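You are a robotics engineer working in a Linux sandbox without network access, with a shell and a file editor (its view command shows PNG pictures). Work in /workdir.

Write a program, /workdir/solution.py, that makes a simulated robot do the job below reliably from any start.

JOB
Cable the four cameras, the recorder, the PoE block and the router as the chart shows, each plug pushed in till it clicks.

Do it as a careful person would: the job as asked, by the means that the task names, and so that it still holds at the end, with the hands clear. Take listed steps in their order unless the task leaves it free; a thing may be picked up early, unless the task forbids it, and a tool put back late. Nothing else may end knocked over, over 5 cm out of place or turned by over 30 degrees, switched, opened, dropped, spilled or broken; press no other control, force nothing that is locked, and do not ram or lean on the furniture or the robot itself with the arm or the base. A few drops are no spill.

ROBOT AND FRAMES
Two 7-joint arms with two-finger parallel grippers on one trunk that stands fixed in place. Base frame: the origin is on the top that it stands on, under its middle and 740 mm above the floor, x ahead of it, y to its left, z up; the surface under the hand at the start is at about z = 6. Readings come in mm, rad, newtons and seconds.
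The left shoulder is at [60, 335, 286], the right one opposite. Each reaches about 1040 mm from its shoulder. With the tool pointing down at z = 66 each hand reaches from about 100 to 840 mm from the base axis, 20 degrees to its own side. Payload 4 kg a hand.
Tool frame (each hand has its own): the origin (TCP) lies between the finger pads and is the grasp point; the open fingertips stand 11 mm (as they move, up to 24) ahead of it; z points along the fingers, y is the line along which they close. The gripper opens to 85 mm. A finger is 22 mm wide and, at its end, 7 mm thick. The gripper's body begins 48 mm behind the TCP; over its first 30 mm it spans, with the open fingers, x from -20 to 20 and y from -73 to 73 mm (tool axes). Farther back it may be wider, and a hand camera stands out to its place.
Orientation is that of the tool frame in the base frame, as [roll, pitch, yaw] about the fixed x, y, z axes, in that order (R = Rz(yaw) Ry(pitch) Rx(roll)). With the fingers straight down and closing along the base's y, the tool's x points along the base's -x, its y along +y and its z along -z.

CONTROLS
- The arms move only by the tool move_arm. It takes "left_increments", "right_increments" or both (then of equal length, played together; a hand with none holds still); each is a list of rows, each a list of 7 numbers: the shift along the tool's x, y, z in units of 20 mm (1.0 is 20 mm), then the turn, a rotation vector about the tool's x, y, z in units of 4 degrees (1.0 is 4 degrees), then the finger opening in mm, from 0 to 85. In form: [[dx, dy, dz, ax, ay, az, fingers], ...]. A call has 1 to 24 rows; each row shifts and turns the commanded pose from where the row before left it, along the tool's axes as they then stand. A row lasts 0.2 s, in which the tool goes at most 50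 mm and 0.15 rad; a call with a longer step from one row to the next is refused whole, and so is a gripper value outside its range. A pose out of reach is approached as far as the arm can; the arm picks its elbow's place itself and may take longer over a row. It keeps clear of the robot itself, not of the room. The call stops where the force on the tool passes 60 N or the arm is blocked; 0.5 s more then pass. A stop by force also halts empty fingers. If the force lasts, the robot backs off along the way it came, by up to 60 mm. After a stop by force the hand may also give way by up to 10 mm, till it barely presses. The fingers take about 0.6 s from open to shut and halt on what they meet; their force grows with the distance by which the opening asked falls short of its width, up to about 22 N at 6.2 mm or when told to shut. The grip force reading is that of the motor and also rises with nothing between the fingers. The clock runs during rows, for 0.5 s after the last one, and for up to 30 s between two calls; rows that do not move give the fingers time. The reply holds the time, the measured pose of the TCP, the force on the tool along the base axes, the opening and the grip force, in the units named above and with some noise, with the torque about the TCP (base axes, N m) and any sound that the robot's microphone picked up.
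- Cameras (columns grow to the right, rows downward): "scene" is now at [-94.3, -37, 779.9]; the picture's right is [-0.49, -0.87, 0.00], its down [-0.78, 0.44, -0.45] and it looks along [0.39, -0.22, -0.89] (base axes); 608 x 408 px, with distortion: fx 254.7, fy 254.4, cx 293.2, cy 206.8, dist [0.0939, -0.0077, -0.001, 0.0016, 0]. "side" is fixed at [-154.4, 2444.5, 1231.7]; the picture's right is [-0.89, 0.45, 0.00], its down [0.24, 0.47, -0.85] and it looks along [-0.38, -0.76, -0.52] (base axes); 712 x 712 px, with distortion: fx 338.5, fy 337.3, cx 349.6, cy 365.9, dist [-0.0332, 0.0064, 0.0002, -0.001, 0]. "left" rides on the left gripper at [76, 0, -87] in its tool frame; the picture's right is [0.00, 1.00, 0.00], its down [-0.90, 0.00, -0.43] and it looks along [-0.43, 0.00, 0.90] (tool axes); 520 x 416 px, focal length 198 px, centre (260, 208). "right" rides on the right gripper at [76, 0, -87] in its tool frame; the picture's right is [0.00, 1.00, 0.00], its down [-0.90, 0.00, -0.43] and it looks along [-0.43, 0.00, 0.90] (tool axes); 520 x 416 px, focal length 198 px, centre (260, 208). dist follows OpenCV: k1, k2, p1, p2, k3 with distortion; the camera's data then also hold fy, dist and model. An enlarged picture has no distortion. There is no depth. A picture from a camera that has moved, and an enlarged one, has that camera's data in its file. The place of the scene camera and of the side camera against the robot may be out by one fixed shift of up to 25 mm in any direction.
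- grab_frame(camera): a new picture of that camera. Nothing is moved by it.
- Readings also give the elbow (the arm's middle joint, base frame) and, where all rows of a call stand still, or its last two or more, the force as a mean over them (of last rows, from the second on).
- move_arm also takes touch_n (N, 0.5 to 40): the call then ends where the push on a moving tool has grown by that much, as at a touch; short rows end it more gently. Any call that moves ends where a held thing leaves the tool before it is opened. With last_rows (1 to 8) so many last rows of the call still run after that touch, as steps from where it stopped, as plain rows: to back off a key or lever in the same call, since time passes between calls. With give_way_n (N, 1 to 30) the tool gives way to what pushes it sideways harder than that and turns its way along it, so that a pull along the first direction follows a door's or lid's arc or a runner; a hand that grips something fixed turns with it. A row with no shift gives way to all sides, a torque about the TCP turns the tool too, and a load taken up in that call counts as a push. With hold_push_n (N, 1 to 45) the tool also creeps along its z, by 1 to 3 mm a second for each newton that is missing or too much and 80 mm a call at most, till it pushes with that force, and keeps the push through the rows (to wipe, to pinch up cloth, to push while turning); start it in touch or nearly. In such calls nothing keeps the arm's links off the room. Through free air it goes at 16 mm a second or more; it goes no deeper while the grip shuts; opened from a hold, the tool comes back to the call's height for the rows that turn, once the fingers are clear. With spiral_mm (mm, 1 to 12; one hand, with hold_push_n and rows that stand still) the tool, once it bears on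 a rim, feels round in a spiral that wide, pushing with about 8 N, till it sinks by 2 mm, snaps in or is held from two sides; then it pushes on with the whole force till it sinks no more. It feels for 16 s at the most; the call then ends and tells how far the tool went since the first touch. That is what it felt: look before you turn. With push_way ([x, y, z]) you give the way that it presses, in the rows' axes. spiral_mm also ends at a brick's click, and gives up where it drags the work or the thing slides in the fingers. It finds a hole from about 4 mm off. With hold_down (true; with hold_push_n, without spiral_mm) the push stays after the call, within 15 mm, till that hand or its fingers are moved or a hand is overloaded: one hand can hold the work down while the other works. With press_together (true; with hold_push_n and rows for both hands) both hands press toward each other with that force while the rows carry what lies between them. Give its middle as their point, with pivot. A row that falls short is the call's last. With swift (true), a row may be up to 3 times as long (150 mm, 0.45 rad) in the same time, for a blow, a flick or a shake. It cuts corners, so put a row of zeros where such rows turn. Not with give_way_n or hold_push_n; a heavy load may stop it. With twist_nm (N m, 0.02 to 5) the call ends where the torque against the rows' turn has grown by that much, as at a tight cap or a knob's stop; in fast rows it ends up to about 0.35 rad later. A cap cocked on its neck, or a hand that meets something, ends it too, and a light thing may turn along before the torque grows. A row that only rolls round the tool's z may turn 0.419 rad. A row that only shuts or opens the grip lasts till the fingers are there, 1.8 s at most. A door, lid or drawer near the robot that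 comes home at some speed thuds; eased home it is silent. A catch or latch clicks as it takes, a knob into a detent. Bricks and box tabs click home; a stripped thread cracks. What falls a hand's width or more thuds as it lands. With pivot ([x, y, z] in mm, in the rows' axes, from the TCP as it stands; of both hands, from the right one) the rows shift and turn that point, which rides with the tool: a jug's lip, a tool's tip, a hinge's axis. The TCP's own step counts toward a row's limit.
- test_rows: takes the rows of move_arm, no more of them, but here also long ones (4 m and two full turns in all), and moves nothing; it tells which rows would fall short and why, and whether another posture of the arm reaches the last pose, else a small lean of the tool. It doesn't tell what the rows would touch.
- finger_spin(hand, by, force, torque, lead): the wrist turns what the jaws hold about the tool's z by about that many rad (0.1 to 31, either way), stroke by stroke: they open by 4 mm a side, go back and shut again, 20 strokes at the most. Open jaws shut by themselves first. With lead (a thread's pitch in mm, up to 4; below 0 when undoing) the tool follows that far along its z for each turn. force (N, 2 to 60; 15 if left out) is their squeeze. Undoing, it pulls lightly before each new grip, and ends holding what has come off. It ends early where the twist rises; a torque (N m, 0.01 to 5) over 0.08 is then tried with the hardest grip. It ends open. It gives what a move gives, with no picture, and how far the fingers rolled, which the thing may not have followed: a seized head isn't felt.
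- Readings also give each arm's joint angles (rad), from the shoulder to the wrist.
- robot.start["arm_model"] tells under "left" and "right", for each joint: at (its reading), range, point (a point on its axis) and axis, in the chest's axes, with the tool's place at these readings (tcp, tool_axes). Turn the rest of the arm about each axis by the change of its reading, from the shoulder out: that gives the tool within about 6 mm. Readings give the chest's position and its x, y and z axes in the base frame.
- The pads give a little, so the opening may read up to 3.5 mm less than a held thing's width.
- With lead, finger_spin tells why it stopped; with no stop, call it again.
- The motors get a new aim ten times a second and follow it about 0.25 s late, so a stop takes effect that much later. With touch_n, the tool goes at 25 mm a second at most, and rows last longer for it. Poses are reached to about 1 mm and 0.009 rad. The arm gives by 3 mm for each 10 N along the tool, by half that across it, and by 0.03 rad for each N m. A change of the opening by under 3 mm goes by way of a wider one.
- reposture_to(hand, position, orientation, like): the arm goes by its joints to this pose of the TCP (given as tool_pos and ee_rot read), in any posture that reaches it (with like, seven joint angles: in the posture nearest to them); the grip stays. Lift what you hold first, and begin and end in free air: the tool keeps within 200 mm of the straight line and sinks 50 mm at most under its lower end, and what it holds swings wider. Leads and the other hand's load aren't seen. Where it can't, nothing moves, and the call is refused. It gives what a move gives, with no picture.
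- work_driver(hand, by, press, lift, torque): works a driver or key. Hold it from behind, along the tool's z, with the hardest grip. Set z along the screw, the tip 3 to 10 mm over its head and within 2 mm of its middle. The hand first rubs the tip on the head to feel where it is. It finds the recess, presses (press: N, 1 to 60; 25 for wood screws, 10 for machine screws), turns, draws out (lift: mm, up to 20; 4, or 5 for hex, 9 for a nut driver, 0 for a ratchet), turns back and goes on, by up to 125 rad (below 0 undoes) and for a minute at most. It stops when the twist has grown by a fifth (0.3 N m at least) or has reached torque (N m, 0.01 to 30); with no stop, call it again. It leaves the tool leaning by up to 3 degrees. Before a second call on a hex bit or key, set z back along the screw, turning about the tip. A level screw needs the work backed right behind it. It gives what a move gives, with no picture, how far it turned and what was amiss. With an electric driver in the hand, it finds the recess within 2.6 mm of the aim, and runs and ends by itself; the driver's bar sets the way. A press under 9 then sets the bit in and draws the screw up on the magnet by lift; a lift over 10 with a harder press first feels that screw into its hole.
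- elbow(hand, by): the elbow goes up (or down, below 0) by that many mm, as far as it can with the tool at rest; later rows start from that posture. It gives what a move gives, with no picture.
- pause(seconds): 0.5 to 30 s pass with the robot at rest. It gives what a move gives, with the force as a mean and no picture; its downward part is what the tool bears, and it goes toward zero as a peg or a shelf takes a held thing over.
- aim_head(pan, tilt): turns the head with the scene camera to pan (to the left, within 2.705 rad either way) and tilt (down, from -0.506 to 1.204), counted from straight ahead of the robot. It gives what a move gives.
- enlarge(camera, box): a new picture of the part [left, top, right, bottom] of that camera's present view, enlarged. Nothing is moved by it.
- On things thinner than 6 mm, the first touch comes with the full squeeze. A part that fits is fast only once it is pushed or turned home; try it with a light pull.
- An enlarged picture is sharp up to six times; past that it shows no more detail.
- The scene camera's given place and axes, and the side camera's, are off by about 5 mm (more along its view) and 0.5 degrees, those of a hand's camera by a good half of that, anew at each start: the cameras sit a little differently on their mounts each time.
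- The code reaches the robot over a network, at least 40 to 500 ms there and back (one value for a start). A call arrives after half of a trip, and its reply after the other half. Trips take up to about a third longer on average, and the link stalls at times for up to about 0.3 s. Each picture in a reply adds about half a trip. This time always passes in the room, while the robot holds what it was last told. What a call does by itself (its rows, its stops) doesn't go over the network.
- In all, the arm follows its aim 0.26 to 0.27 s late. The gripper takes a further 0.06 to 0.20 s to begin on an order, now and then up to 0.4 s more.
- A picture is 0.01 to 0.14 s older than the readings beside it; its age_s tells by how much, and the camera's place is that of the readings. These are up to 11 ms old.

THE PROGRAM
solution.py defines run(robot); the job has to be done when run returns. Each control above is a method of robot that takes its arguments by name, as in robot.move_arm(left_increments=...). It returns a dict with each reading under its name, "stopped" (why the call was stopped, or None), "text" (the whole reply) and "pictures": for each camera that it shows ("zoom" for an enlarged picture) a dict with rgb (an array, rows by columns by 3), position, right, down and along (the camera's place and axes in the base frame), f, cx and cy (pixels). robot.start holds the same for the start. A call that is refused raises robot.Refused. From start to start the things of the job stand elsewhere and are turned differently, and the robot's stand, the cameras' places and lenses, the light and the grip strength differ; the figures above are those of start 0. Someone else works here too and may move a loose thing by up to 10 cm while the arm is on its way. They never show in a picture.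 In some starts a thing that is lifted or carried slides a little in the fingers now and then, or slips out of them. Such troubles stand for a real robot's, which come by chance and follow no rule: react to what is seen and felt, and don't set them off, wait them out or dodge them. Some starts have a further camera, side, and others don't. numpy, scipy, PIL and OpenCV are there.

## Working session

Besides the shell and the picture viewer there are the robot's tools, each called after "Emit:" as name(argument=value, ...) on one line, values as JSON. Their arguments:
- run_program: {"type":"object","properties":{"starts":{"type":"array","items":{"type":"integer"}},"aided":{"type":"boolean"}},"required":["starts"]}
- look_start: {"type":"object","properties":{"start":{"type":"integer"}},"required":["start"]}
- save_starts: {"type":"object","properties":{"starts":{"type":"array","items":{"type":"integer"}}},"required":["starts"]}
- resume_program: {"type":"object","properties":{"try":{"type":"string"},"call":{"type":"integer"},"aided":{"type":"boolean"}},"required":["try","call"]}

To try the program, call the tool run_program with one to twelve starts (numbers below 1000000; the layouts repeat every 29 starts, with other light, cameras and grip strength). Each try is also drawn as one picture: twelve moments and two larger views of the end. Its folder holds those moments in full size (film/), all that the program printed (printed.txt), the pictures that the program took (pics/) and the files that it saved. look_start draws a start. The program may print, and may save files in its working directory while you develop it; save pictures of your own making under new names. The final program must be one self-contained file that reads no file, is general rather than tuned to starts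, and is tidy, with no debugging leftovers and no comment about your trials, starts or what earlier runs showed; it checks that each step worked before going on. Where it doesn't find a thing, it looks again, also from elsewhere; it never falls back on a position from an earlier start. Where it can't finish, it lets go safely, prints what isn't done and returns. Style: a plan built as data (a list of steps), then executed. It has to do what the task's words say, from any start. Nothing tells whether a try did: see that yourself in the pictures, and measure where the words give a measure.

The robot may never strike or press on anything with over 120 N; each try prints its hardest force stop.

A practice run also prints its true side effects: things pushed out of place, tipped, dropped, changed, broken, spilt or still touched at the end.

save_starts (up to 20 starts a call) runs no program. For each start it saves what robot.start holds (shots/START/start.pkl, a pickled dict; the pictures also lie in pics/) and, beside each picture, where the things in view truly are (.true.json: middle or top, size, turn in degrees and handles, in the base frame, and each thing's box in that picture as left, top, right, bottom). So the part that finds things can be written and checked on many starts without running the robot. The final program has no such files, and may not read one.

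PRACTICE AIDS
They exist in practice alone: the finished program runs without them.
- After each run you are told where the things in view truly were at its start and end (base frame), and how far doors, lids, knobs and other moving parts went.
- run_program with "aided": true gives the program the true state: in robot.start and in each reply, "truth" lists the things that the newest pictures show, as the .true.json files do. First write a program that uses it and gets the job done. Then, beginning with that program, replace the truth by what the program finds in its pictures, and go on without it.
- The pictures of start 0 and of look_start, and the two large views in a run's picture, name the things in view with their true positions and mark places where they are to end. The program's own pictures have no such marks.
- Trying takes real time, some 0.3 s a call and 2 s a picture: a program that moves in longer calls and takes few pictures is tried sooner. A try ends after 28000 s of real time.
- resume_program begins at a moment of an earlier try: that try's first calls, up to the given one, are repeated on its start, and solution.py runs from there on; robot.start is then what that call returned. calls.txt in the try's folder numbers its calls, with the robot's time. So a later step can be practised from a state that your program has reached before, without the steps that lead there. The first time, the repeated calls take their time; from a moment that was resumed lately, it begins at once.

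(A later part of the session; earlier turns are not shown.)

```bash
cd /workdir; cat src/g_job.py
```

```text
# ---------------------------------------------------------------- the robot at its bench

# The chart: each lead's colour and its two ports, the left one first.
CHART = {'white': ('camera A', 'recorder PoE 1'),
         'orange': ('camera C', 'recorder PoE 3'),
         'red': ('camera B', 'recorder PoE 2'),
         'black': ('recorder LAN', 'router 1'),
         'pink': ('PoE block 1', 'camera D'),
         'purple': ('router 2', 'PoE block uplink')}

TILES = (-430, -160, 110)                   # three views along the row show the whole bench
SOCKET_PLACE = (8, 87, SOCKET_AXIS)         # where a socket is held, as far forward as its cable reaches
STANDBY = Pose.at((-150, -30, 75), dip=20)  # where its plug waits meanwhile


def place_of(port):
    return np.array(PORTS.get(port, SOCKET_PLACE), float)


class Cell:
    """The robot, what it last reported, and which ports have their plugs."""

    def __init__(self, robot):
        self.robot, self.reply, self.row, self.clicks, self.seated = robot, robot.start, None, 0, set()
        LOG[:] = [self]  #dev
        self.left, self.right = Arm(self, 'left'), Arm(self, 'right')
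        self.left.other, self.right.other = self.right, self.left

    def call(self, control, **arguments):
        if self.reply['time'] > CAP: note('CAP'); raise SystemExit  #dev
        try:
            reply = getattr(self.robot, control)(**arguments)
        except self.robot.Refused as refusal:
            note('   refused', str(refusal)[:200])  #dev
            raise Trouble(f'the robot refused {control}') from refusal
        self.n = getattr(self, "n", 0) + 1  #dev
        if control != 'enlarge':
            self.reply = reply
        if reply.get('heard') not in (None, 'snap'): note('   HEARD', reply.get('heard'))  #dev
        self.clicks += 'snap' in str(reply.get('heard'))
        return reply

    def port(self, name):
        return self.row * Pose(place_of(name))

    def arms_for(self, y):
        """Both arms, the one that suits that y better first."""
        return sorted((self.left, self.right), key=lambda arm: arm.side * (100 - y) + 100 * arm.parked)

    def learn(self):
        """Finds the row of devices, and learns how each hand's camera sits."""
        arms = self.left, self.right
        for heading in (0, 25, -25):
            if all(arm.row is None for arm in arms):
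                self.row = find_row([arm.look(arm.pose([0, 0, 200]), 2000) for arm in arms])
            note('row', self.row)  #dev
            try:
                for arm in arms:
                    if arm.row is None:
                        arm.other.park()
                        arm.learn_camera()
                return
            except Trouble as trouble:
                note('TROUBLE', trouble)  #dev
                for arm in arms:
                    arm.travel(arm.pose.at_height(350), hand_at((450, 200 * arm.side - 50, 350), heading))
        raise Trouble('the recorder was not found')

    def survey(self, y):
        """Looks down on the bench in front of the row, about that y along it."""
        middle = self.row([-130, np.clip(y, -480, 200), 0])
        arm = self.arms_for(middle[1])[0]
        arm.other.park()
        arm.travel(arm.pose.at_height(max(arm.pose.p[2], 150)), hand_at(middle + (45, 0, 290)), opening=85)
        view = arm.look(middle, 500)
        keep(view, 'survey')  #dev
        return Scene(view, self.row, middle[:2] - (190, 250), middle[:2] + (190, 250), 1.0)

    def free(self, arm):
        """Puts down what a hand holds, a plug well before the ports, and lifts the hand clear."""
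        with suppress(Trouble):
            if arm.load is not None:
                ahead = self.row.inverse()(arm.pose(arm.load.p))[0] + 60
                if arm.reading('opening') < 17 and ahead > 1:
                    arm.nudge(arm.pose.moved(x=-ahead), force=6)
                put_down(arm, 5.5)
        with suppress(Trouble):
            if arm.pose.p[2] < 70 or arm.load is not None:
                let_go(arm)

    @contextmanager
    def attempt(self):
        """Lets go safely if what is tried goes wrong."""
        try:
            yield
        except Trouble as trouble:
            note('TROUBLE', trouble)  #dev
            self.free(self.right)
            self.free(self.left)


# ---------------------------------------------------------------- the two kinds of port

def plug_in(cell, arm, colour, name):
    """Pushes the held plug into a device's port."""
    def sight():
        port = arm.row * Pose(PORTS[name])
        arm.move(tip_to(arm, Port(port), -10))
        seen, score = OPENING.fit([see_held(arm, colour)], port, (0, 2.5, 2.5, 0, 0, 0), (1.0, 0.6))
        note('opening', port.inverse() * seen, score)  #dev
        return Port(seen if score > 0.4 else port)

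    push_in(arm, sight)
    cell.seated.add(name)
    let_go(arm)


class Socket:
    """A bullet camera's loose socket, which the left hand handles."""

    def __init__(self, cell, name):
        self.cell, self.name, self.holder = cell, name, cell.left

    def find(self):
        """A view of the socket, its pose, and the other socket's if that shows."""
        arm, row = self.holder, self.cell.row
        for x, y, heading in ((95, 90, 0), (60, 130, -25), (60, 60, 25)):
            arm.travel(arm.pose.at_height(max(arm.pose.p[2], 190)), hand_at(row([x, y, 190]), heading), opening=85)
            view = arm.look(row([80, 90, 20]), 300)
            keep(view, 'sockets')  #dev
            sockets = find_sockets(view, row)
            if self.name in sockets:
                return view, sockets.pop(self.name), next(iter(sockets.values()), None)
        raise Trouble(f'the socket of {self.name} was not found')

    def take(self, view, socket, other, place, shut):
        """Grips the socket in a way that lets the hand take it to the place."""
        def route(lean):
            hand = socket * socket_hold(lean)
            return [hand.ahead(z=-140), hand.ahead(z=-50), hand, hand.moved(z=30), place.moved(z=30) * socket_hold(lean),
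                    place * socket_hold(lean), place * socket_hold(HOLDER_LEAN + 6)]

        def in_the_way(along):
            body = np.abs(socket.inverse()(other(grid((0, 32), (-11, 12)))) - (14 + along, 0, 0))
            return ((body[:, 0] < 13) & (np.abs(body[:, 1] - 19) < 5.5)).sum() + abs(along) / 10

        arm = self.holder
        leans = (28, 20, 10) if self.cell.row.inverse()(socket.p)[0] > 125 else (10, 0, 20, 28)
        lean = next((lean for lean in leans if arm.can(route(lean))), leans[0])
        arm.travel(route(lean)[0], then=route(lean)[1:], opening=34)
        if not arm.nudge(route(lean)[1], force=5):
            raise Trouble(f'the way to the socket of {self.name} is blocked')
        views = [view, arm.look(socket(LABEL), 90)]
        keep(views[1], 'socket')  #dev
        socket, score = SOCKET.fit(views, socket, (6, 4, 8, 15, 15, 10), (1.5, 0.8))
        note('socket near', self.cell.row.inverse() * socket, score, 'lean', lean)  #dev
        if score < 0.4:
            raise Trouble(f'the socket of {self.name} is no longer where it was seen')
        socket = socket.level().at_height(socket.p[2] if socket.p[2] > SOCKET_AXIS + 2 else SOCKET_AXIS)
        along = 0 if other is None else min((0, 32, -30), key=in_the_way)
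        note('along', along)  #dev
        take(arm, socket, Grip(socket_hold(lean), 30, 21, 3), shut, along)
        arm.load = Pose(arm.load.p * (1, 0, 1), socket_hold(lean).R.T)
        return socket

    def draw_to(self, goal, force):
        """Draws the held socket to the goal, giving its cable slack where that catches."""
        for _ in range(3):
            if self.holder.nudge(goal * self.holder.load.inverse(), force=force):
                return
            self.holder.nudge(self.holder.pose.moved(x=35, z=10), force=10)
        raise Trouble(f"the cable of {self.name} is caught")

    def untangle(self):
        """Draws the socket forward if the other one's cable lies across its opening; tells whether it lay free."""
        self.cell.right.park()
        view, socket, other = self.find()
        if other is None or np.linalg.norm(other(45 * X) - socket.p) > 25:
            return True
        place = self.cell.row * Pose((8, 62, SOCKET_AXIS))
        socket = self.take(view, socket, other, place, shut=0)
        carry(self.holder, [socket.moved(z=12)])
        self.draw_to(place.moved(z=16), force=18)
        keep(self.holder.look(place.p, 200), 'parted')  #dev
        put_down(self.holder, SOCKET_AXIS)
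        let_go(self.holder)
        return False

    def places(self, other, scene, colour):
        """The places to hold the socket at, those clear of the other socket and of the leads first."""
        def crowding(place):
            leads = scene.covered(place, (-45, 30), (-17, 18), but=colour) / 10
            if other is None:
                return leads
            taken = other(grid((-45 if self.cell.seated & SOCKETS else 0, 60), (0, 1)))
            return leads - min(32, np.linalg.norm(place(grid((-20, 30), (0, 1)))[:, None] - taken, axis=2).min())

        ys = (70, 87, 102)[::1 if self.name == 'camera C' else -1]
        return sorted((self.cell.row * Pose((SOCKET_PLACE[0], y, SOCKET_AXIS)) for y in ys), key=crowding)

    def hold(self, scene, colour):
        """Holds the socket on the bench, facing forward, with the hand leaning out of the plug's way."""
        arm = self.holder
        view, socket, other = self.find()
        places = self.places(other, scene, colour)
        socket = self.take(view, socket, other, places[0], shut=17.5)   # loosely, so that it can swivel in the fingers
        carry(arm, [socket.moved(z=35)])
        for place in places:
            self.draw_to(place.moved(z=30), force=7)
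            height = put_down(arm, SOCKET_AXIS)
            note('landed', self.cell.row.inverse() * arm.pose * arm.load, arm.reading('contact_force'))  #dev
            if height < SOCKET_AXIS + 3:
                break
            arm.nudge(arm.aim.moved(z=25), force=8)
        else:
            raise Trouble(f'the socket of {self.name} found no flat place')
        socket = arm.aim * arm.load
        leans = np.linspace(lean_of(arm.load), HOLDER_LEAN, 7)[1:]
        if not arm.nudge(*(socket * socket_hold(lean) for lean in leans), force=12, mm=12):
            raise Trouble(f'the hand could not lean over the socket of {self.name}')
        self.flatten()
        note('pressed', socket.inverse() * arm.pose * socket_hold(HOLDER_LEAN).inverse(), arm.reading('contact_force'))  #dev
        arm.load = arm.pose.inverse() * socket.at_height(SOCKET_AXIS)
        arm.grip(0)
        self.see()

    def flatten(self):
        """Presses the socket, which has tipped with the hand, flat on the bench."""
        for _ in range(7):
            self.holder.move(self.holder.aim.moved(z=-1.5), mm=1, rest=3)
            note('   press', self.holder.pose.p[2], self.holder.reading('contact_force'))  #dev
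            if self.holder.reading('contact_force')[2] > 9:
                break
        self.holder.move(self.holder.aim.moved(z=1.5), mm=1, rest=3)

    def see(self):
        """Measures how the socket lies in the holder's fingers; gives the view."""
        holder = self.holder
        expected = (holder.pose * holder.load).level().at_height(SOCKET_AXIS)
        view = holder.look(expected([-5, 0, 5]), 85)
        keep(view, 'holder', load=(holder.load.p, holder.load.R))  #dev
        socket, score = SOCKET.fit([view], expected, (9, 2, 0, 0, 0, 4), (1.5, 0.7))
        socket, share = SOCKET.refine([view], socket, socket, (3, 3, 0.01, 0.01, 0.01, 2))
        front = (socket.inverse() * holder.pose)([11, 0, fingertips(21)])[0]
        note('socket held', expected.inverse() * socket, score, share, 'front', front)  #dev
        if score < 0.4 or front < -2.5 or not 18.5 < holder.reading('opening') < 23.5:
            raise Trouble(f'the socket of {self.name} does not sit well in the fingers')
        holder.load = holder.pose.inverse() * socket
        return view

    def sight(self, arm, colour):
        """The socket's port by the plug hand's readings: the holder sees how far it is, the plug hand how high."""
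        holder = self.holder
        arm.move(tip_to(arm, Port(holder.pose * holder.load), -9))
        behind, above = see_held(arm, colour), self.see()
        plug, latch = arm.pose * arm.load, with_latch(Pattern(), 1.0)
        seen, score = latch.fit([above], plug, (6, 4, 0, 0, 0, 0), (1.2, 0.6))
        seen, share = latch.refine([above], seen, seen, (3, 3, 0.01, 0.01, 0.01, 0.5))
        note('plug from holder', plug.inverse() * seen, score, share)  #dev
        port = (holder.pose * holder.load).moved(*(plug(TIP * X) - seen(TIP * X)) * (score > 0.3))
        seen, score = NOTCH.fit([behind], port.moved(z=2), (0, 2, 5, 0, 0, 0), (0.8, 0.5))
        note('notch', port.inverse() * seen, score)  #dev
        return Port(seen if score > 0.45 else port, holder)

    def join(self, arm, colour, scene):
        """Pushes the plug that the arm holds into the socket, and lays the two where the other socket has room."""
        for tries_left in (2, 1, 0):
            try:
                self.hold(scene, colour)
                break
            except Trouble as trouble:
                note('TROUBLE', trouble)  #dev
                if not tries_left:
                    raise
                self.cell.free(self.holder)
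        socket = self.holder.pose * self.holder.load
        carry(arm, [socket.ahead(-TIP - 45, 0, 30), socket.ahead(-TIP - 10)])
        push_in(arm, lambda: self.sight(arm, colour))
        self.cell.seated.add(self.name)
        let_go(self.holder)
        self.holder.move(self.holder.aim.moved(z=100))
        if not SOCKETS <= self.cell.seated:
            y = self.cell.row.inverse()(socket.p)[1]
            arm.nudge(arm.aim.moved(z=12), arm.aim.moved(x=4, y=(52 if y < 90 else 125) - y, z=12), force=7)
            put_down(arm, SOCKET_AXIS)
        let_go(arm)


# ---------------------------------------------------------------- a lead on its way

HANG = 320   # a lead that is held this high by one plug hangs clear of the bench
PORT_LEANS, RELAY_LEANS = (0, -10, 12), (0, -12, 15, -25, 28)
PLUG_LINE = np.outer([-30, -18, -5, 8], X)

Trip = namedtuple('Trip', 'arm lean way')
Pick = namedtuple('Pick', 'cost plug port by_boot trip')   # with no trip to its port, the plug is only laid elsewhere


def lifted(start, goal):
    """A plug's way when its whole lead goes along, which keeps its shape if it goes straight up and straight down."""
    turned = Pose(start.p, goal.R).moved(x=min(0, goal.p[0] - start.p[0]))
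    return [pose.level().at_height(HANG) for pose in (start, turned, goal)] + [goal]


def swung(start, goal, swing):
    """A plug's way low over the bench, turning by swing, and down to the goal."""
    return [Pose.at(start.p + (goal.p - start.p) * u, start.heading + swing * u, goal.angles[1] * u).at_height(70)
< truncated lines 310-397 >
...0, 25, 50)):
            spot = self.cell.port(port).ahead(-TIP - 10 - back, aside * self.side(port)).at_height(45)
            clear = scene.plan.value(room, (spot * self.other_plug(port))(PLUG_LINE)).min()
            spots.append((max(0, 26 - clear) / 9 + (back + abs(aside)) / 80, spot))
        return min(spots, key=lambda entry: entry[0])

    def trip(self, plug, way, arms, leans):
        """How the plug can be picked up and taken along the way, or None."""
        for arm, lean in sorted(itertools.product(arms, leans), key=lambda hand: 20 * arms.index(hand[0]) + abs(hand[1])):
            if arm.can([*looks_at(plug, lean), *(pose * plug_hold(lean) for pose in (lying(plug), *way))]):
                return Trip(arm, lean, way)
        return None

    def way_to(self, plug, port, landing):
        """The plug's way from the bench to a stop before its port, and then into that."""
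        inside = self.cell.port(port).ahead(SEATED - TIP)
        stop = self.cell.row * STANDBY if port in SOCKETS else inside.ahead(-SEATED - 10)
        way = [*lifted(plug, landing), stop] if self.anchor is None else swung(plug, stop, self.swing(plug, port))
        return [*way, inside]

    def trip_to(self, plug, port, landing):
        way = self.way_to(plug, port, landing)
        if port in SOCKETS:
            return self.trip(plug, way, [self.cell.right], [JOIN_LEAN])
        return self.trip(plug, way, self.cell.arms_for((plug.p[1] + way[-1].p[1]) / 2), PORT_LEANS)

    def picks(self, home, scene, plugs):
        """The ways to get hold of the lead, each with a cost."""
        for score, plug in plugs:
            port = self.port_for(scene, plug, [other for sure, other in plugs if other is not plug and sure > PLAIN])
            doubt, trip = 3 * (score < PLAIN), None
            cost, landing = self.landing(home, port) if self.anchor is None else (0, None)
            if self.is_due(port):
                trip = self.trip_to(plug, port, landing)
            grip = trip and boot_grip(scene, plug, self.colour, trip.lean)
            if grip:
                yield Pick(doubt + cost + grip.cost + abs(trip.lean) / 20 * (port in PORTS), plug, port, True, trip)
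            elif grip := boot_grip(scene, plug, self.colour, 0):
                yield Pick(doubt + 4 + grip.cost, plug, port, True, trip)
            yield Pick(doubt + 7.5, plug, port, False, None)
        for end in scene.cable_ends(self.colour):
            if self.anchor is None or np.linalg.norm(end.p - self.anchor.p) > 50:
                yield Pick(12, end, self.port_for(scene, end, []), False, None)

    def choose(self, picks):
        """The cheapest pick, shunning what was tried in vain."""
        def cost(pick):
            return pick.cost + 4 * sum(np.linalg.norm(pick.plug.p - old.plug.p) < 15 and pick.by_boot == old.by_boot
                                       for old in self.tried)

        pick = min(picks, key=cost, default=None)
        if pick is None:
            raise Trouble(f'the {self.colour} lead was not found')
        note('pick', cost(pick), pick.port, self.cell.row.inverse() * pick.plug, pick.by_boot, pick.trip and (pick.trip.arm.name, pick.trip.lean))  #dev
        self.tried.append(pick)
        return pick

    # ------------------------------------------------------------ doing it

    def look_down(self, plug, trip):
        """The scene close around a plug."""
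        arm, (above, behind) = trip.arm, looks_at(plug, trip.lean)
        arm.other.park()
        arm.travel(arm.pose.at_height(max(arm.pose.p[2], 150)), above.at_height(150), above, opening=28,
                   then=[behind, *(pose * plug_hold(trip.lean) for pose in (lying(plug), *trip.way))])
        middle = plug([-20, 0, 0])
        view = arm.look(middle, 210)
        keep(view, 'above_' + self.colour, guess=(plug.p, plug.R))  #dev
        return Scene(view, self.cell.row, middle[:2] - 85, middle[:2] + 85, 0.5)

    def inspect(self, scene, plug, trip):
        """Looks at a plug from behind as well; gives its pose, and whether its latch is up."""
        near = [pose for _, pose in scene.plugs(self.colour) if np.linalg.norm(pose.p - plug.p) < 25
                and abs(wrapped(pose.heading - plug.heading)) < 30]
        if not near:
            raise Trouble(f'the {self.colour} plug is no longer where it was seen')
        trip.arm.move(looks_at(near[0], trip.lean)[1], rest=1)
        views = [scene.view, trip.arm.look(near[0].p, 90)]
        keep(views[1], 'behind_' + self.colour, guess=(near[0].p, near[0].R))  #dev
        pattern = plug_pattern(self.colour, 1.2)
        plug, score = pattern.fit(views, near[0].moved(z=3), (5, 4, 6, 15, 15, 8), (1.5, 0.7))
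        plug, share = pattern.refine(views, plug, plug, (5, 5, 5, 10, 10, 10))
        latch = with_latch(Pattern(), 1.2).scores(views, plug, np.zeros((1, 6)), 0.7)[0]
        note('inspect', self.colour, self.cell.row.inverse() * plug, score, share, latch)  #dev
        return plug, latch > 0.25

    def advance(self):
        """Takes a loose plug into its port, or else to a place from which that can be done."""
        note('ADVANCE', self.colour, self.open_ports, 'call', getattr(self.cell, 'n', 0))  #dev
        home, wide, plugs = self.look_for()
        _, plug, port, by_boot, direct = self.choose(self.picks(home, wide, plugs))
        trip = direct or self.trip(plug, [], self.cell.arms_for(plug.p[1]), RELAY_LEANS)
        if trip is None:
            raise Trouble(f'no hand reaches the {self.colour} plug')
        scene = self.look_down(plug, trip)
        if by_boot:
            plug, by_boot = self.inspect(scene, plug, trip)
        grip = by_boot and direct and boot_grip(scene, plug, self.colour, trip.lean)
        note('grip', grip and grip[1:])  #dev
        if not grip:
            kinds = (boot_grip, cable_grip) if by_boot else (cable_grip,)
            self.relay(trip.arm, wide, plug, port, (kind(scene, plug, self.colour, lean) for kind in kinds for lean in RELAY_LEANS))
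            return
        self.fetch(trip, plug, grip, port)
        if port in SOCKETS:
            Socket(self.cell, port).join(trip.arm, self.colour, home)
        else:
            plug_in(self.cell, trip.arm, self.colour, port)
        note('SEATED', self.colour, port)  #dev

    def fetch(self, trip, plug, grip, port):
        """Picks a plug up and brings it to the stop before its port."""
        arm = trip.arm
        take(arm, lying(plug), grip)
        carry(arm, [lying(plug).moved(z=25)])
        see_held(arm, self.colour)
        if port in SOCKETS and lean_of(arm.load) < JOIN_LEAN - 6:
            raise Trouble(f'the {self.colour} plug has turned in the fingers')
        note('way', self.cell.row.inverse() * trip.way[-3])  #dev
        carry(arm, trip.way[:-1])
        self.last_seen = self.home

    def relay(self, arm, scene, plug, port, grips):
        """Moves a plug to a clear place, from which the lead can be taken to its ports."""
        start = lying(plug)
        grip = next((grip for grip in grips if grip and arm.can([start.moved(z=45) * grip.hold, start * grip.hold])), None)
        if grip is None:
            raise Trouble(f'the {self.colour} lead offers no grip')
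        drawn = start.ahead(-40 if grip.width < 13 else 0, 0, 4)   # a covered plug first slides out from under
        for spot in self.clear_spots(scene, plug, port):
            over = spot.moved(z=20)
            way = lifted(drawn, over) if self.anchor is None else swung(drawn, over, wrapped(spot.heading - start.heading))
            route = [pose * grip.hold for pose in (start.moved(z=45), start, drawn, *way, spot)]
            if arm.can(route) and (self.anchor is None or self.trip_to(spot, port, None)):
                break
        else:
            raise Trouble(f'there is no clear place for the {self.colour} plug')
        note('RELAY', grip.opening, grip.width, 'to', self.cell.row.inverse() * spot)  #dev
        arm.travel(route[0], then=route[1:])
        take(arm, start, grip)
        carry(arm, [start.moved(z=4), drawn, *way])
        self.last_seen = self.cell.row.inverse()(spot.p)[1]
        put_down(arm, 5.5)
        let_go(arm)

    def clear_spots(self, scene, plug, port):
        """Poses at which the plug would lie free, the best for its way to the port first."""
        room, goal, anchor = scene.room(but=self.colour), self.cell.port(port).ahead(-75), self.anchor
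        points = scene.plan.points[::12, ::12].reshape(-1, 3)
        points = points[np.abs(self.cell.row.inverse()(points)[:, 0] + 120) < 75]
        if anchor is not None:
            points = points[np.abs(np.linalg.norm(points - anchor([-60, 0, 0]), axis=1) - 125) < 75]
        line = PLUG_LINE if anchor is not None else np.vstack([PLUG_LINE, self.other_plug(port)(PLUG_LINE)])
        spots, chosen = [], []
        for part in (1, 0.7, 0.4):
            facing = Pose.at((0, 0, 0), plug.heading + np.clip(self.swing(plug, port) * part, -130, 130))
            clear = scene.plan.value(room, points[:, None] + facing(line)).min(1)
            worth = np.minimum(clear, 28) - np.linalg.norm(points - goal.p, axis=1) / 12 + 4 * part
            spots += [(value, facing.moved(*point)) for value, point in zip(worth, points)]
        for _, spot in sorted(spots, key=lambda entry: -entry[0]):
            if all(np.linalg.norm(spot.p - other.p) + abs(wrapped(spot.heading - other.heading)) > 45 for other in chosen):
                chosen.append(spot)
                yield spot
                if len(chosen) == 25:
                    return


# ---------------------------------------------------------------- the plan

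Step = namedtuple('Step', 'action arguments')

# A loose lead in the row's frame: its left and right boot (None if hidden), its points, and how much of others lies on it.
Lie = namedtuple('Lie', 'boots points under')


def loop_of(colour):
    """Roughly where a lead lies once both its plugs are in."""
    left, right = (place_of(port)[1] for port in CHART[colour])
    around = np.linspace(0, np.pi, 60)
    depth = np.sqrt(180 ** 2 - (0.6 * (left - right)) ** 2)
    return np.column_stack([-depth * np.sqrt(np.abs(np.sin(around))), right + (left - right) * np.cos(around / 2) ** 2])


def hindrance(lies, colour, earlier):
    """How hard a lead is to deal with when the earlier ones are plugged in and the rest still lie loose."""
    later = set(CHART) - earlier - {colour}
    cost = 100 * (colour == 'red' and 'orange' in later)   # camera C's cable may lie on camera B's
    if colour not in lies:
        return cost + len(later)
    loose = [lies[other] for other in later if other in lies]
    clutter = np.vstack([[(FAR, FAR)], *map(loop_of, earlier), *(lie.points for lie in loose)])
    left, right = (1 if boot is None else np.clip((26 - np.linalg.norm(clutter - boot, axis=1).min()) / 16, 0, 1)
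                   for boot in lies[colour].boots)
    cost += 5 * min(left, right) + min(sum(lies[colour].under[other] for other in later) / 12, 2)
    if CHART[colour][0] in SOCKETS:
        before_sockets = any(((lie.points[:, 0] > -55) & (np.abs(lie.points[:, 1] - 86) < 35)).any() for lie in loose)
        cost += 3 * right + 4 * before_sockets + 1.5 * ('white' in later)
    return cost


class Job:
    def __init__(self, robot):
        self.cell = Cell(robot)
        self.leads = {colour: Lead(self.cell, colour) for colour in CHART}

    def see_leads(self):
        """How each lead lies, from the view that shows it best."""
        lies, ranks, to_row = {}, {}, self.cell.row.inverse()
        for y in TILES:
            scene = self.cell.survey(y)
            for colour, lead in self.leads.items():
                plugs = [plug for score, plug in scene.plugs(colour)[:2] if score > PLAIN]
                boots = {lead.port_for(scene, plug, [other for other in plugs if other is not plug]): to_row(plug(BOOT * X))[:2]
                         for plug in plugs}
                middle = np.mean([boot[1] for boot in boots.values()] or y)
                if (len(boots), -abs(middle - y)) > ranks.get(colour, (0, 0)):
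                    ranks[colour], lead.last_seen = (len(boots), -abs(middle - y)), middle
                    lies[colour] = Lie([boots.get(port) for port in lead.ports],
                                       to_row(scene.plan.points[scene.lead(colour)])[::7, :2], scene.lying_on(colour))
        return lies

    def make_plan(self):
        """The steps: the leads in the order that hinders least, a look over the work, and what is left."""
        lies = self.see_leads()
        costs = {(colour, earlier): hindrance(lies, colour, earlier) for colour in CHART for count in range(len(CHART))
                 for earlier in map(frozenset, itertools.combinations(set(CHART) - {colour}, count))}
        order = min(itertools.permutations(CHART),
                    key=lambda order: sum(costs[colour, frozenset(order[:i])] for i, colour in enumerate(order)))
        note('PLAN', [(colour, round(float(costs[colour, frozenset(order[:i])]), 1)) for i, colour in enumerate(order)])  #dev
        steps = [Step(self.connect, (colour, 9)) for colour in order]
        steps.insert(order.index('orange'), Step(self.untangle, ('camera C',)))
        steps += [Step(self.check, (y,)) for y in TILES]
        return steps + [Step(self.connect, (colour, 6)) for colour in order]

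    def untangle(self, name):
        for _ in range(4):
            note('UNTANGLE')  #dev
            with self.cell.attempt():
                if Socket(self.cell, name).untangle():
                    return

    def connect(self, colour, attempts):
        for _ in range(attempts):
            if self.leads[colour].open_ports:
                with self.cell.attempt():
                    self.leads[colour].advance()

    def check(self, y):
        """Takes back each port about that y which is empty while a plug of its lead lies loose."""
        with self.cell.attempt():
            scene = self.cell.survey(y)
            for colour, ports in CHART.items():
                empty = {port for port in ports if port in PORTS and scene.is_empty(self.cell.port(port), colour)}
                if empty & self.cell.seated: note('EMPTY', colour, empty)  #dev
                if empty & self.cell.seated and any(score > 0.5 for score, _ in scene.plugs(colour)):
                    self.cell.seated -= empty


CAP = 650  #dev
def run(robot):
    job = Job(robot)
    try:
        job.cell.learn()
        for step in job.make_plan():
            step.action(*step.arguments)
    except Trouble as trouble:
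        print(trouble)
    for arm in (job.cell.left, job.cell.right):
        job.cell.free(arm)
        with suppress(Trouble):
            arm.park()
    missing = [f'{colour} to {port}' for colour, lead in job.leads.items() for port in lead.open_ports]
    note('END', missing)  #dev
    print('not done: ' + ', '.join(missing) if missing else 'all plugs are in')
```

```bash
cd /workdir; cat src/f_holds.py
```

```text
# ---------------------------------------------------------------- holding things

# The hand's pose in the thing's frame, the fingers' opening before and after, how much higher they may grip,
# and how awkward the grip is.
Grip = namedtuple('Grip', 'hold opening width slack cost', defaults=[0])

HOLDER_LEAN, JOIN_LEAN = -32, 27   # the hands that join a socket and a plug lean away from each other
LOW, OVER_CABLES = 0.8, 5.5        # heights of the fingertips over the bench


def tips_at(point, lean, width):
    """The hand's pose when its fingers, shut on that width, end over the point and reach down to it."""
    return hand_at(point, 0, lean).moved(z=11 * abs(np.sin(np.radians(lean)))).ahead(z=-fingertips(width))


def plug_hold(lean):
    """The hand's pose in a plug's frame: as low as the bench allows, and just clear of a port's face."""
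    front = np.clip(5.5 + 29 * np.tan(np.radians(lean)), -1, 2.5 + max(lean, 0) / 27)
    return tips_at((front - 11 * np.cos(np.radians(lean)), 0, LOW - 5), lean, 13)


def socket_hold(lean):
    """The hand's pose in a socket's frame; all leans share the spot on which the pads press."""
    return hand_at((14, 0, 17 - SOCKET_AXIS), 0, lean).ahead(z=6.5 - fingertips(21))


def lean_of(load):
    return np.degrees(np.arctan2(load.R[2, 0], -load.R[0, 0]))


def lying(plug):
    """A plug's pose as it is gripped: level, and on the bench unless it plainly lies on something."""
    return plug.level().at_height(plug.p[2] if plug.p[2] > 7 else 5)


def boot_grip(scene, plug, colour, lean):
    """A grip on the plug's boot, or None if something lies on it or leaves the fingers no room."""
    plug, hold = lying(plug), plug_hold(lean)
    if scene.covered(plug, (-17, 2), (-5, 6), but=colour) > 20:
        return None
    tips = hold([0, 0, fingertips(13)])
    x = tips[0] + np.array([-12.5, 12.5])
    for opening in (28, 23, 19):
        lane = opening / 2 + 8
        if scene.covered(plug, x, (9, lane)) + scene.covered(plug, x, (1 - lane, -8)) < 8:
            return Grip(hold, opening, 13, max(2, 1.3 - tips[2]), (28 - opening) / 8)
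    if lean == 0 or plug.p[2] > 9:
        raised = max(0, OVER_CABLES - LOW + 5 - plug.p[2])
        return Grip(hold.moved(z=raised), 19, 13, max(1.5, 1.3 - tips[2] - raised), 3)
    return None


def cable_grip(scene, plug, colour, lean):
    """A grip on the cable behind the plug, where it lies most free."""
    def crowding(entry):
        index, place = entry
        return index + scene.covered(place, (-14, 15), (-16, 17), but=colour)

    places = scene.trace(colour, plug)[2:]
    if not places:
        return None
    _, place = min(enumerate(places), key=crowding)
    return Grip(lying(plug).inverse() * place.at_height(0) * tips_at((0, 0, LOW), lean, 5), 16, 5, 2.5)


def take(arm, thing, grip, shut=0, along=0):
    """Comes down on a thing, or that far along it and slides in from there, and shuts the fingers on it."""
    hand = thing.ahead(along) * grip.hold
    if not (arm.nudge(hand.moved(z=30), hand.moved(z=14), force=5, opening=grip.opening) and arm.nudge(hand, force=3, mm=2.5)):
        note('touched', arm.pose.p - hand.p)  #dev
        arm.move(arm.pose.moved(z=1.2))
    if arm.pose.p[2] - hand.p[2] > grip.slack or along and not arm.nudge(arm.aim.moved(*thing.R @ X * -along), force=6, mm=3):
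        raise Trouble("something lay in the fingers' way")
    width = arm.grip(shut, 5)
    note('take', arm.name, width, arm.pose.p - hand.p, arm.reading('contact_force'))  #dev
    if not -2.5 < width - grip.width < 2.5:
        raise Trouble('the fingers did not shut on the thing as they should')
    arm.load = arm.pose.inverse() * thing


def see_held(arm, colour):
    """Measures how the plug sits in the fingers, and makes sure that it can go into a port like that."""
    pattern, lean = held_pattern(colour), lean_of(arm.load)
    expected = arm.pose * Pose(arm.load.p * (1, 0, 1), hand_at((0, 0, 0), 0, lean).R.T)
    view = arm.look(expected([8, 0, 0]), 85)
    keep(view, 'held_' + colour, load=(arm.load.p, arm.load.R))  #dev
    pose, score = pattern.fit([view], expected, (7, 1.5, 2, 0, 12, 3), (1.2, 0.6))
    pose, share = pattern.refine([view], pose, expected, (3, 1, 1.5, 1, 8, 2))
    ray = expected(8 * X) - view.camera.p
    pose = pose.moved(*0.75 * ray * (ray @ (expected(8 * X) - pose(8 * X))) / (ray @ ray))   # one view hardly tells distance
    front = (pose.inverse() * arm.pose)([[-11, 0, fingertips(13)], [-11, 0, fingertips(13) - 30]])[:, 0].max()
    note('held', colour, expected.inverse() * pose, score, share, 'front', front)  #dev
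    if share < 0.25 or front > TIP - SEATED - 0.5 or not 11 < arm.reading('opening') < 15.5:
        raise Trouble(f'the {colour} plug does not sit well in the fingers')
    arm.load = arm.pose.inverse() * pose
    return view


def carry(arm, way):
    """Takes what the hand holds along the way, pulling only lightly."""
    if not arm.nudge(*(pose * arm.load.inverse() for pose in way), force=9):
        raise Trouble('a cable was caught on its way')


def put_down(arm, height):
    """Lowers what the hand holds until it rests; gives the height at which it does."""
    def lowered(z):
        return arm.aim.moved(z=min(0, z - (arm.pose * arm.load).p[2]))

    if arm.nudge(lowered(height + 14), force=5):
        arm.nudge(lowered(height - 1), force=2.5, mm=2.5)
    return (arm.pose * arm.load).p[2]


def let_go(arm):
    arm.grip(min(85, max(arm.opening, arm.reading('opening') + 9)))
    arm.load = None
    arm.nudge(arm.aim.moved(z=45), force=8)


# ---------------------------------------------------------------- pushing a plug in

class Port:
    """An opening for a plug; that of a held socket goes with the hand that holds it."""

    def __init__(self, pose, holder=None):
        self.holder, self.place = holder, holder.pose.inverse() * pose if holder else pose

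    @property
    def pose(self):
        return self.holder.pose * self.place if self.holder else self.place


def tip_in(arm, port):
    return (port.pose.inverse() * arm.pose * arm.load)(TIP * X)


def tip_to(arm, port, depth, y=0.0, z=0.0):
    return port.pose.ahead(depth - TIP, y, z) * arm.load.inverse()


def poke(arm, port, y, z):
    """Pushes the plug lightly against that spot of the port; tells whether it went in and locked."""
    clicks, tip = arm.cell.clicks, tip_in(arm, port)
    clear = np.clip(tip[0], -4.5, 0) - 2.5
    way = [tip_to(arm, port, clear, *tip[1:]), tip_to(arm, port, clear, y, z)]
    if port.holder:   # a stop by force would make the holder give way, so the arms' own give limits this push
        arm.move(*way, tip_to(arm, port, 4, y, z), mm=2.5, rest=3)
        note('probe', np.array([y, z]), tip_in(arm, port), arm.reading('contact_force'), port.holder.reading('contact_force'))  #dev
        way = []
    if way or port.pose.R[:, 0] @ arm.reading('contact_force') > -4.5:
        arm.nudge(*way, tip_to(arm, port, SEATED + 4, y, z), force=7, mm=1.5)
        note('poke', np.array([y, z]), tip_in(arm, port), arm.reading('contact_force'), arm.cell.clicks - clicks)  #dev
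    if not 11 < arm.reading('opening') < 15.5:
        raise Trouble('the plug slipped from the fingers')
    if tip_in(arm, port)[0] > 4 and arm.cell.clicks == clicks:
        arm.nudge(tip_to(arm, port, SEATED + 6, y, z), force=13, mm=1.5)
        note('harder', tip_in(arm, port), arm.reading('contact_force'), arm.cell.clicks - clicks)  #dev
    depth = tip_in(arm, port)[0]
    if arm.cell.clicks > clicks and depth > SEATED - 4:
        return True
    if depth > 4 and not arm.nudge(tip_to(arm, port, depth - 8, y, z), force=8, mm=1):
        note('holds', tip_in(arm, port), arm.reading('contact_force'), arm.cell.clicks - clicks)  #dev
        arm.nudge(tip_to(arm, port, depth, y, z), force=12, mm=1.5)
        return depth > SEATED - 2.5
    return False


def push_in(arm, sight):
    """Tries the spots where the hole most likely is, till the plug clicks; sight() looks and gives the port."""
    steps = np.arange(-4, 4.1, 0.2)
    y, z = np.meshgrid(steps, steps, indexing='ij')
    likely, untried = (1 + (y / 1.0) ** 2 + (z / 1.6) ** 2) ** -2.5, np.ones_like(y)
    for _ in range(4):
        port = sight()
        for _ in range(7):
            best = ndimage.gaussian_filter(likely * untried, 2.5).argmax()
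            if poke(arm, port, y.flat[best], z.flat[best]):
                return
            _, hit_y, hit_z = tip_in(arm, port)
            untried *= 1 - 0.92 * np.exp(-((y - hit_y) / 0.65) ** 4 - ((z - hit_z) / 0.65) ** 4)
        untried **= 0.6
        arm.nudge(tip_to(arm, port, -10), force=8, mm=4)
    raise Trouble('the plug did not click')
```

```bash
cd /workdir; sed -n 303,402p src/g_job.py
```

```text
    turned = Pose(start.p, goal.R).moved(x=min(0, goal.p[0] - start.p[0]))
    return [pose.level().at_height(HANG) for pose in (start, turned, goal)] + [goal]


def swung(start, goal, swing):
    """A plug's way low over the bench, turning by swing, and down to the goal."""
    return [Pose.at(start.p + (goal.p - start.p) * u, start.heading + swing * u, goal.angles[1] * u).at_height(70)
            for u in np.linspace(0, 1, 2 + int(abs(swing) / 60))] + [goal]


def looks_at(plug, lean):
    """The hand's poses for a look from above and one from behind."""
    return [hand_at(plug.level()([55, 0, 0]), plug.heading, min(lean, 0)).at_height(128),
            (plug.level() * plug_hold(lean)).moved(z=45)]


class Lead:
    def __init__(self, cell, colour):
        self.cell, self.colour, self.ports = cell, colour, CHART[colour]
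        self.home = np.mean([place_of(port)[1] for port in self.ports])
        self.last_seen = self.home   # where along the row its loose plugs lay
        self.tried = []

    @property
    def open_ports(self):
        return [port for port in self.ports if port not in self.cell.seated]

    @property
    def anchor(self):
        """The port that one end is in already, if any."""
        return next((self.cell.port(port) for port in self.ports if port in self.cell.seated), None)

    def side(self, port):
        """On which side of the plug for that port the other one lies: 1 for its left."""
        return -1 if port == self.ports[0] else 1

    def is_due(self, port):
        """A loose socket gets its plug last, for it couldn't hold the lead in place."""
        return port not in SOCKETS or self.anchor is not None

    # ------------------------------------------------------------ finding it

    def is_anchored_at(self, point):
        ports = [self.cell.port(port) for port in self.ports if port in self.cell.seated - SOCKETS]
        return any((np.abs(port.inverse()(point)[:2]) < (45, 9)).all() for port in ports)

    def loose_plugs(self, scene):
        """(score, pose) for the plugs that still lack their ports."""
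        return [(score, plug) for score, plug in scene.plugs(self.colour)
                if score > 0.5 or not self.is_anchored_at(plug(BOOT * X))][:len(self.open_ports)]

    def look_for(self):
        """The scene about the lead's ports, the scene that shows the lead best, and its loose plugs in that."""
        centres, sights = [self.home, self.last_seen, *sorted(TILES, key=lambda y: abs(y - self.last_seen))], []
        while centres:
            y = centres.pop(0)
            if any(abs(y - scene.y) < 90 for _, scene, _ in sights):
                continue
            scene = self.cell.survey(y)
            plugs = self.loose_plugs(scene)
            note('plugs', self.colour, [(round(float(score), 2), self.cell.row.inverse() * plug) for score, plug in plugs])  #dev
            ys = [self.cell.row.inverse()(plug.p)[1] for score, plug in plugs if score > PLAIN]
            area = scene.lead(self.colour).sum()
            sights.append(((area > 600, len(ys), area), scene, plugs))
            if ys and area > 600:
                self.last_seen = np.mean(ys)
                if len(ys) == len(self.open_ports) and abs(self.last_seen - y) < 160 or abs(self.last_seen - y) < 90:
                    break
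                centres = [self.last_seen]
        return sights[0][1], *max(sights, key=lambda sight: sight[0])[1:]

    def port_for(self, scene, plug, others):
        if self.anchor is not None:
            return self.open_ports[0]
        left = plug.inverse()(others[0].p)[1] < others[0].inverse()(plug.p)[1] if others else scene.is_left(self.colour, plug)
        return self.ports[not left]

    # ------------------------------------------------------------ choosing what to do

    def swing(self, plug, port):
        """How far the plug is to turn on its way, so that the lead ends without a loop."""
        heading = wrapped(plug.heading - self.cell.row.heading)
        if self.anchor is None:
            return -heading
        bent = 90 if plug.p[1] > self.anchor.p[1] else 270
        return (0 if port == self.ports[0] else 360) - (bent + wrapped(heading - bent))

    def other_plug(self, port):
        """Where the other plug comes to lie, seen from the one for that port, when the lead is lowered by that."""
        return Pose((-13, 110 * self.side(port), 0))

    def landing(self, scene, port):
        """A cost, and the spot before a port at which the lead can be lowered with its other plug lying free."""
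        room, spots = scene.room(but=self.colour), []
        for back, aside in itertools.product((10, 40, 70), (-25, 0, 25, 50)):
            spot = self.cell.port(port).ahead(-TIP - 10 - back, aside * self.side(port)).at_height(45)
            clear = scene.plan.value(room, (spot * self.other_plug(port))(PLUG_LINE)).min()
            spots.append((max(0, 26 - clear) / 9 + (back + abs(aside)) / 80, spot))
        return min(spots, key=lambda entry: entry[0])
```

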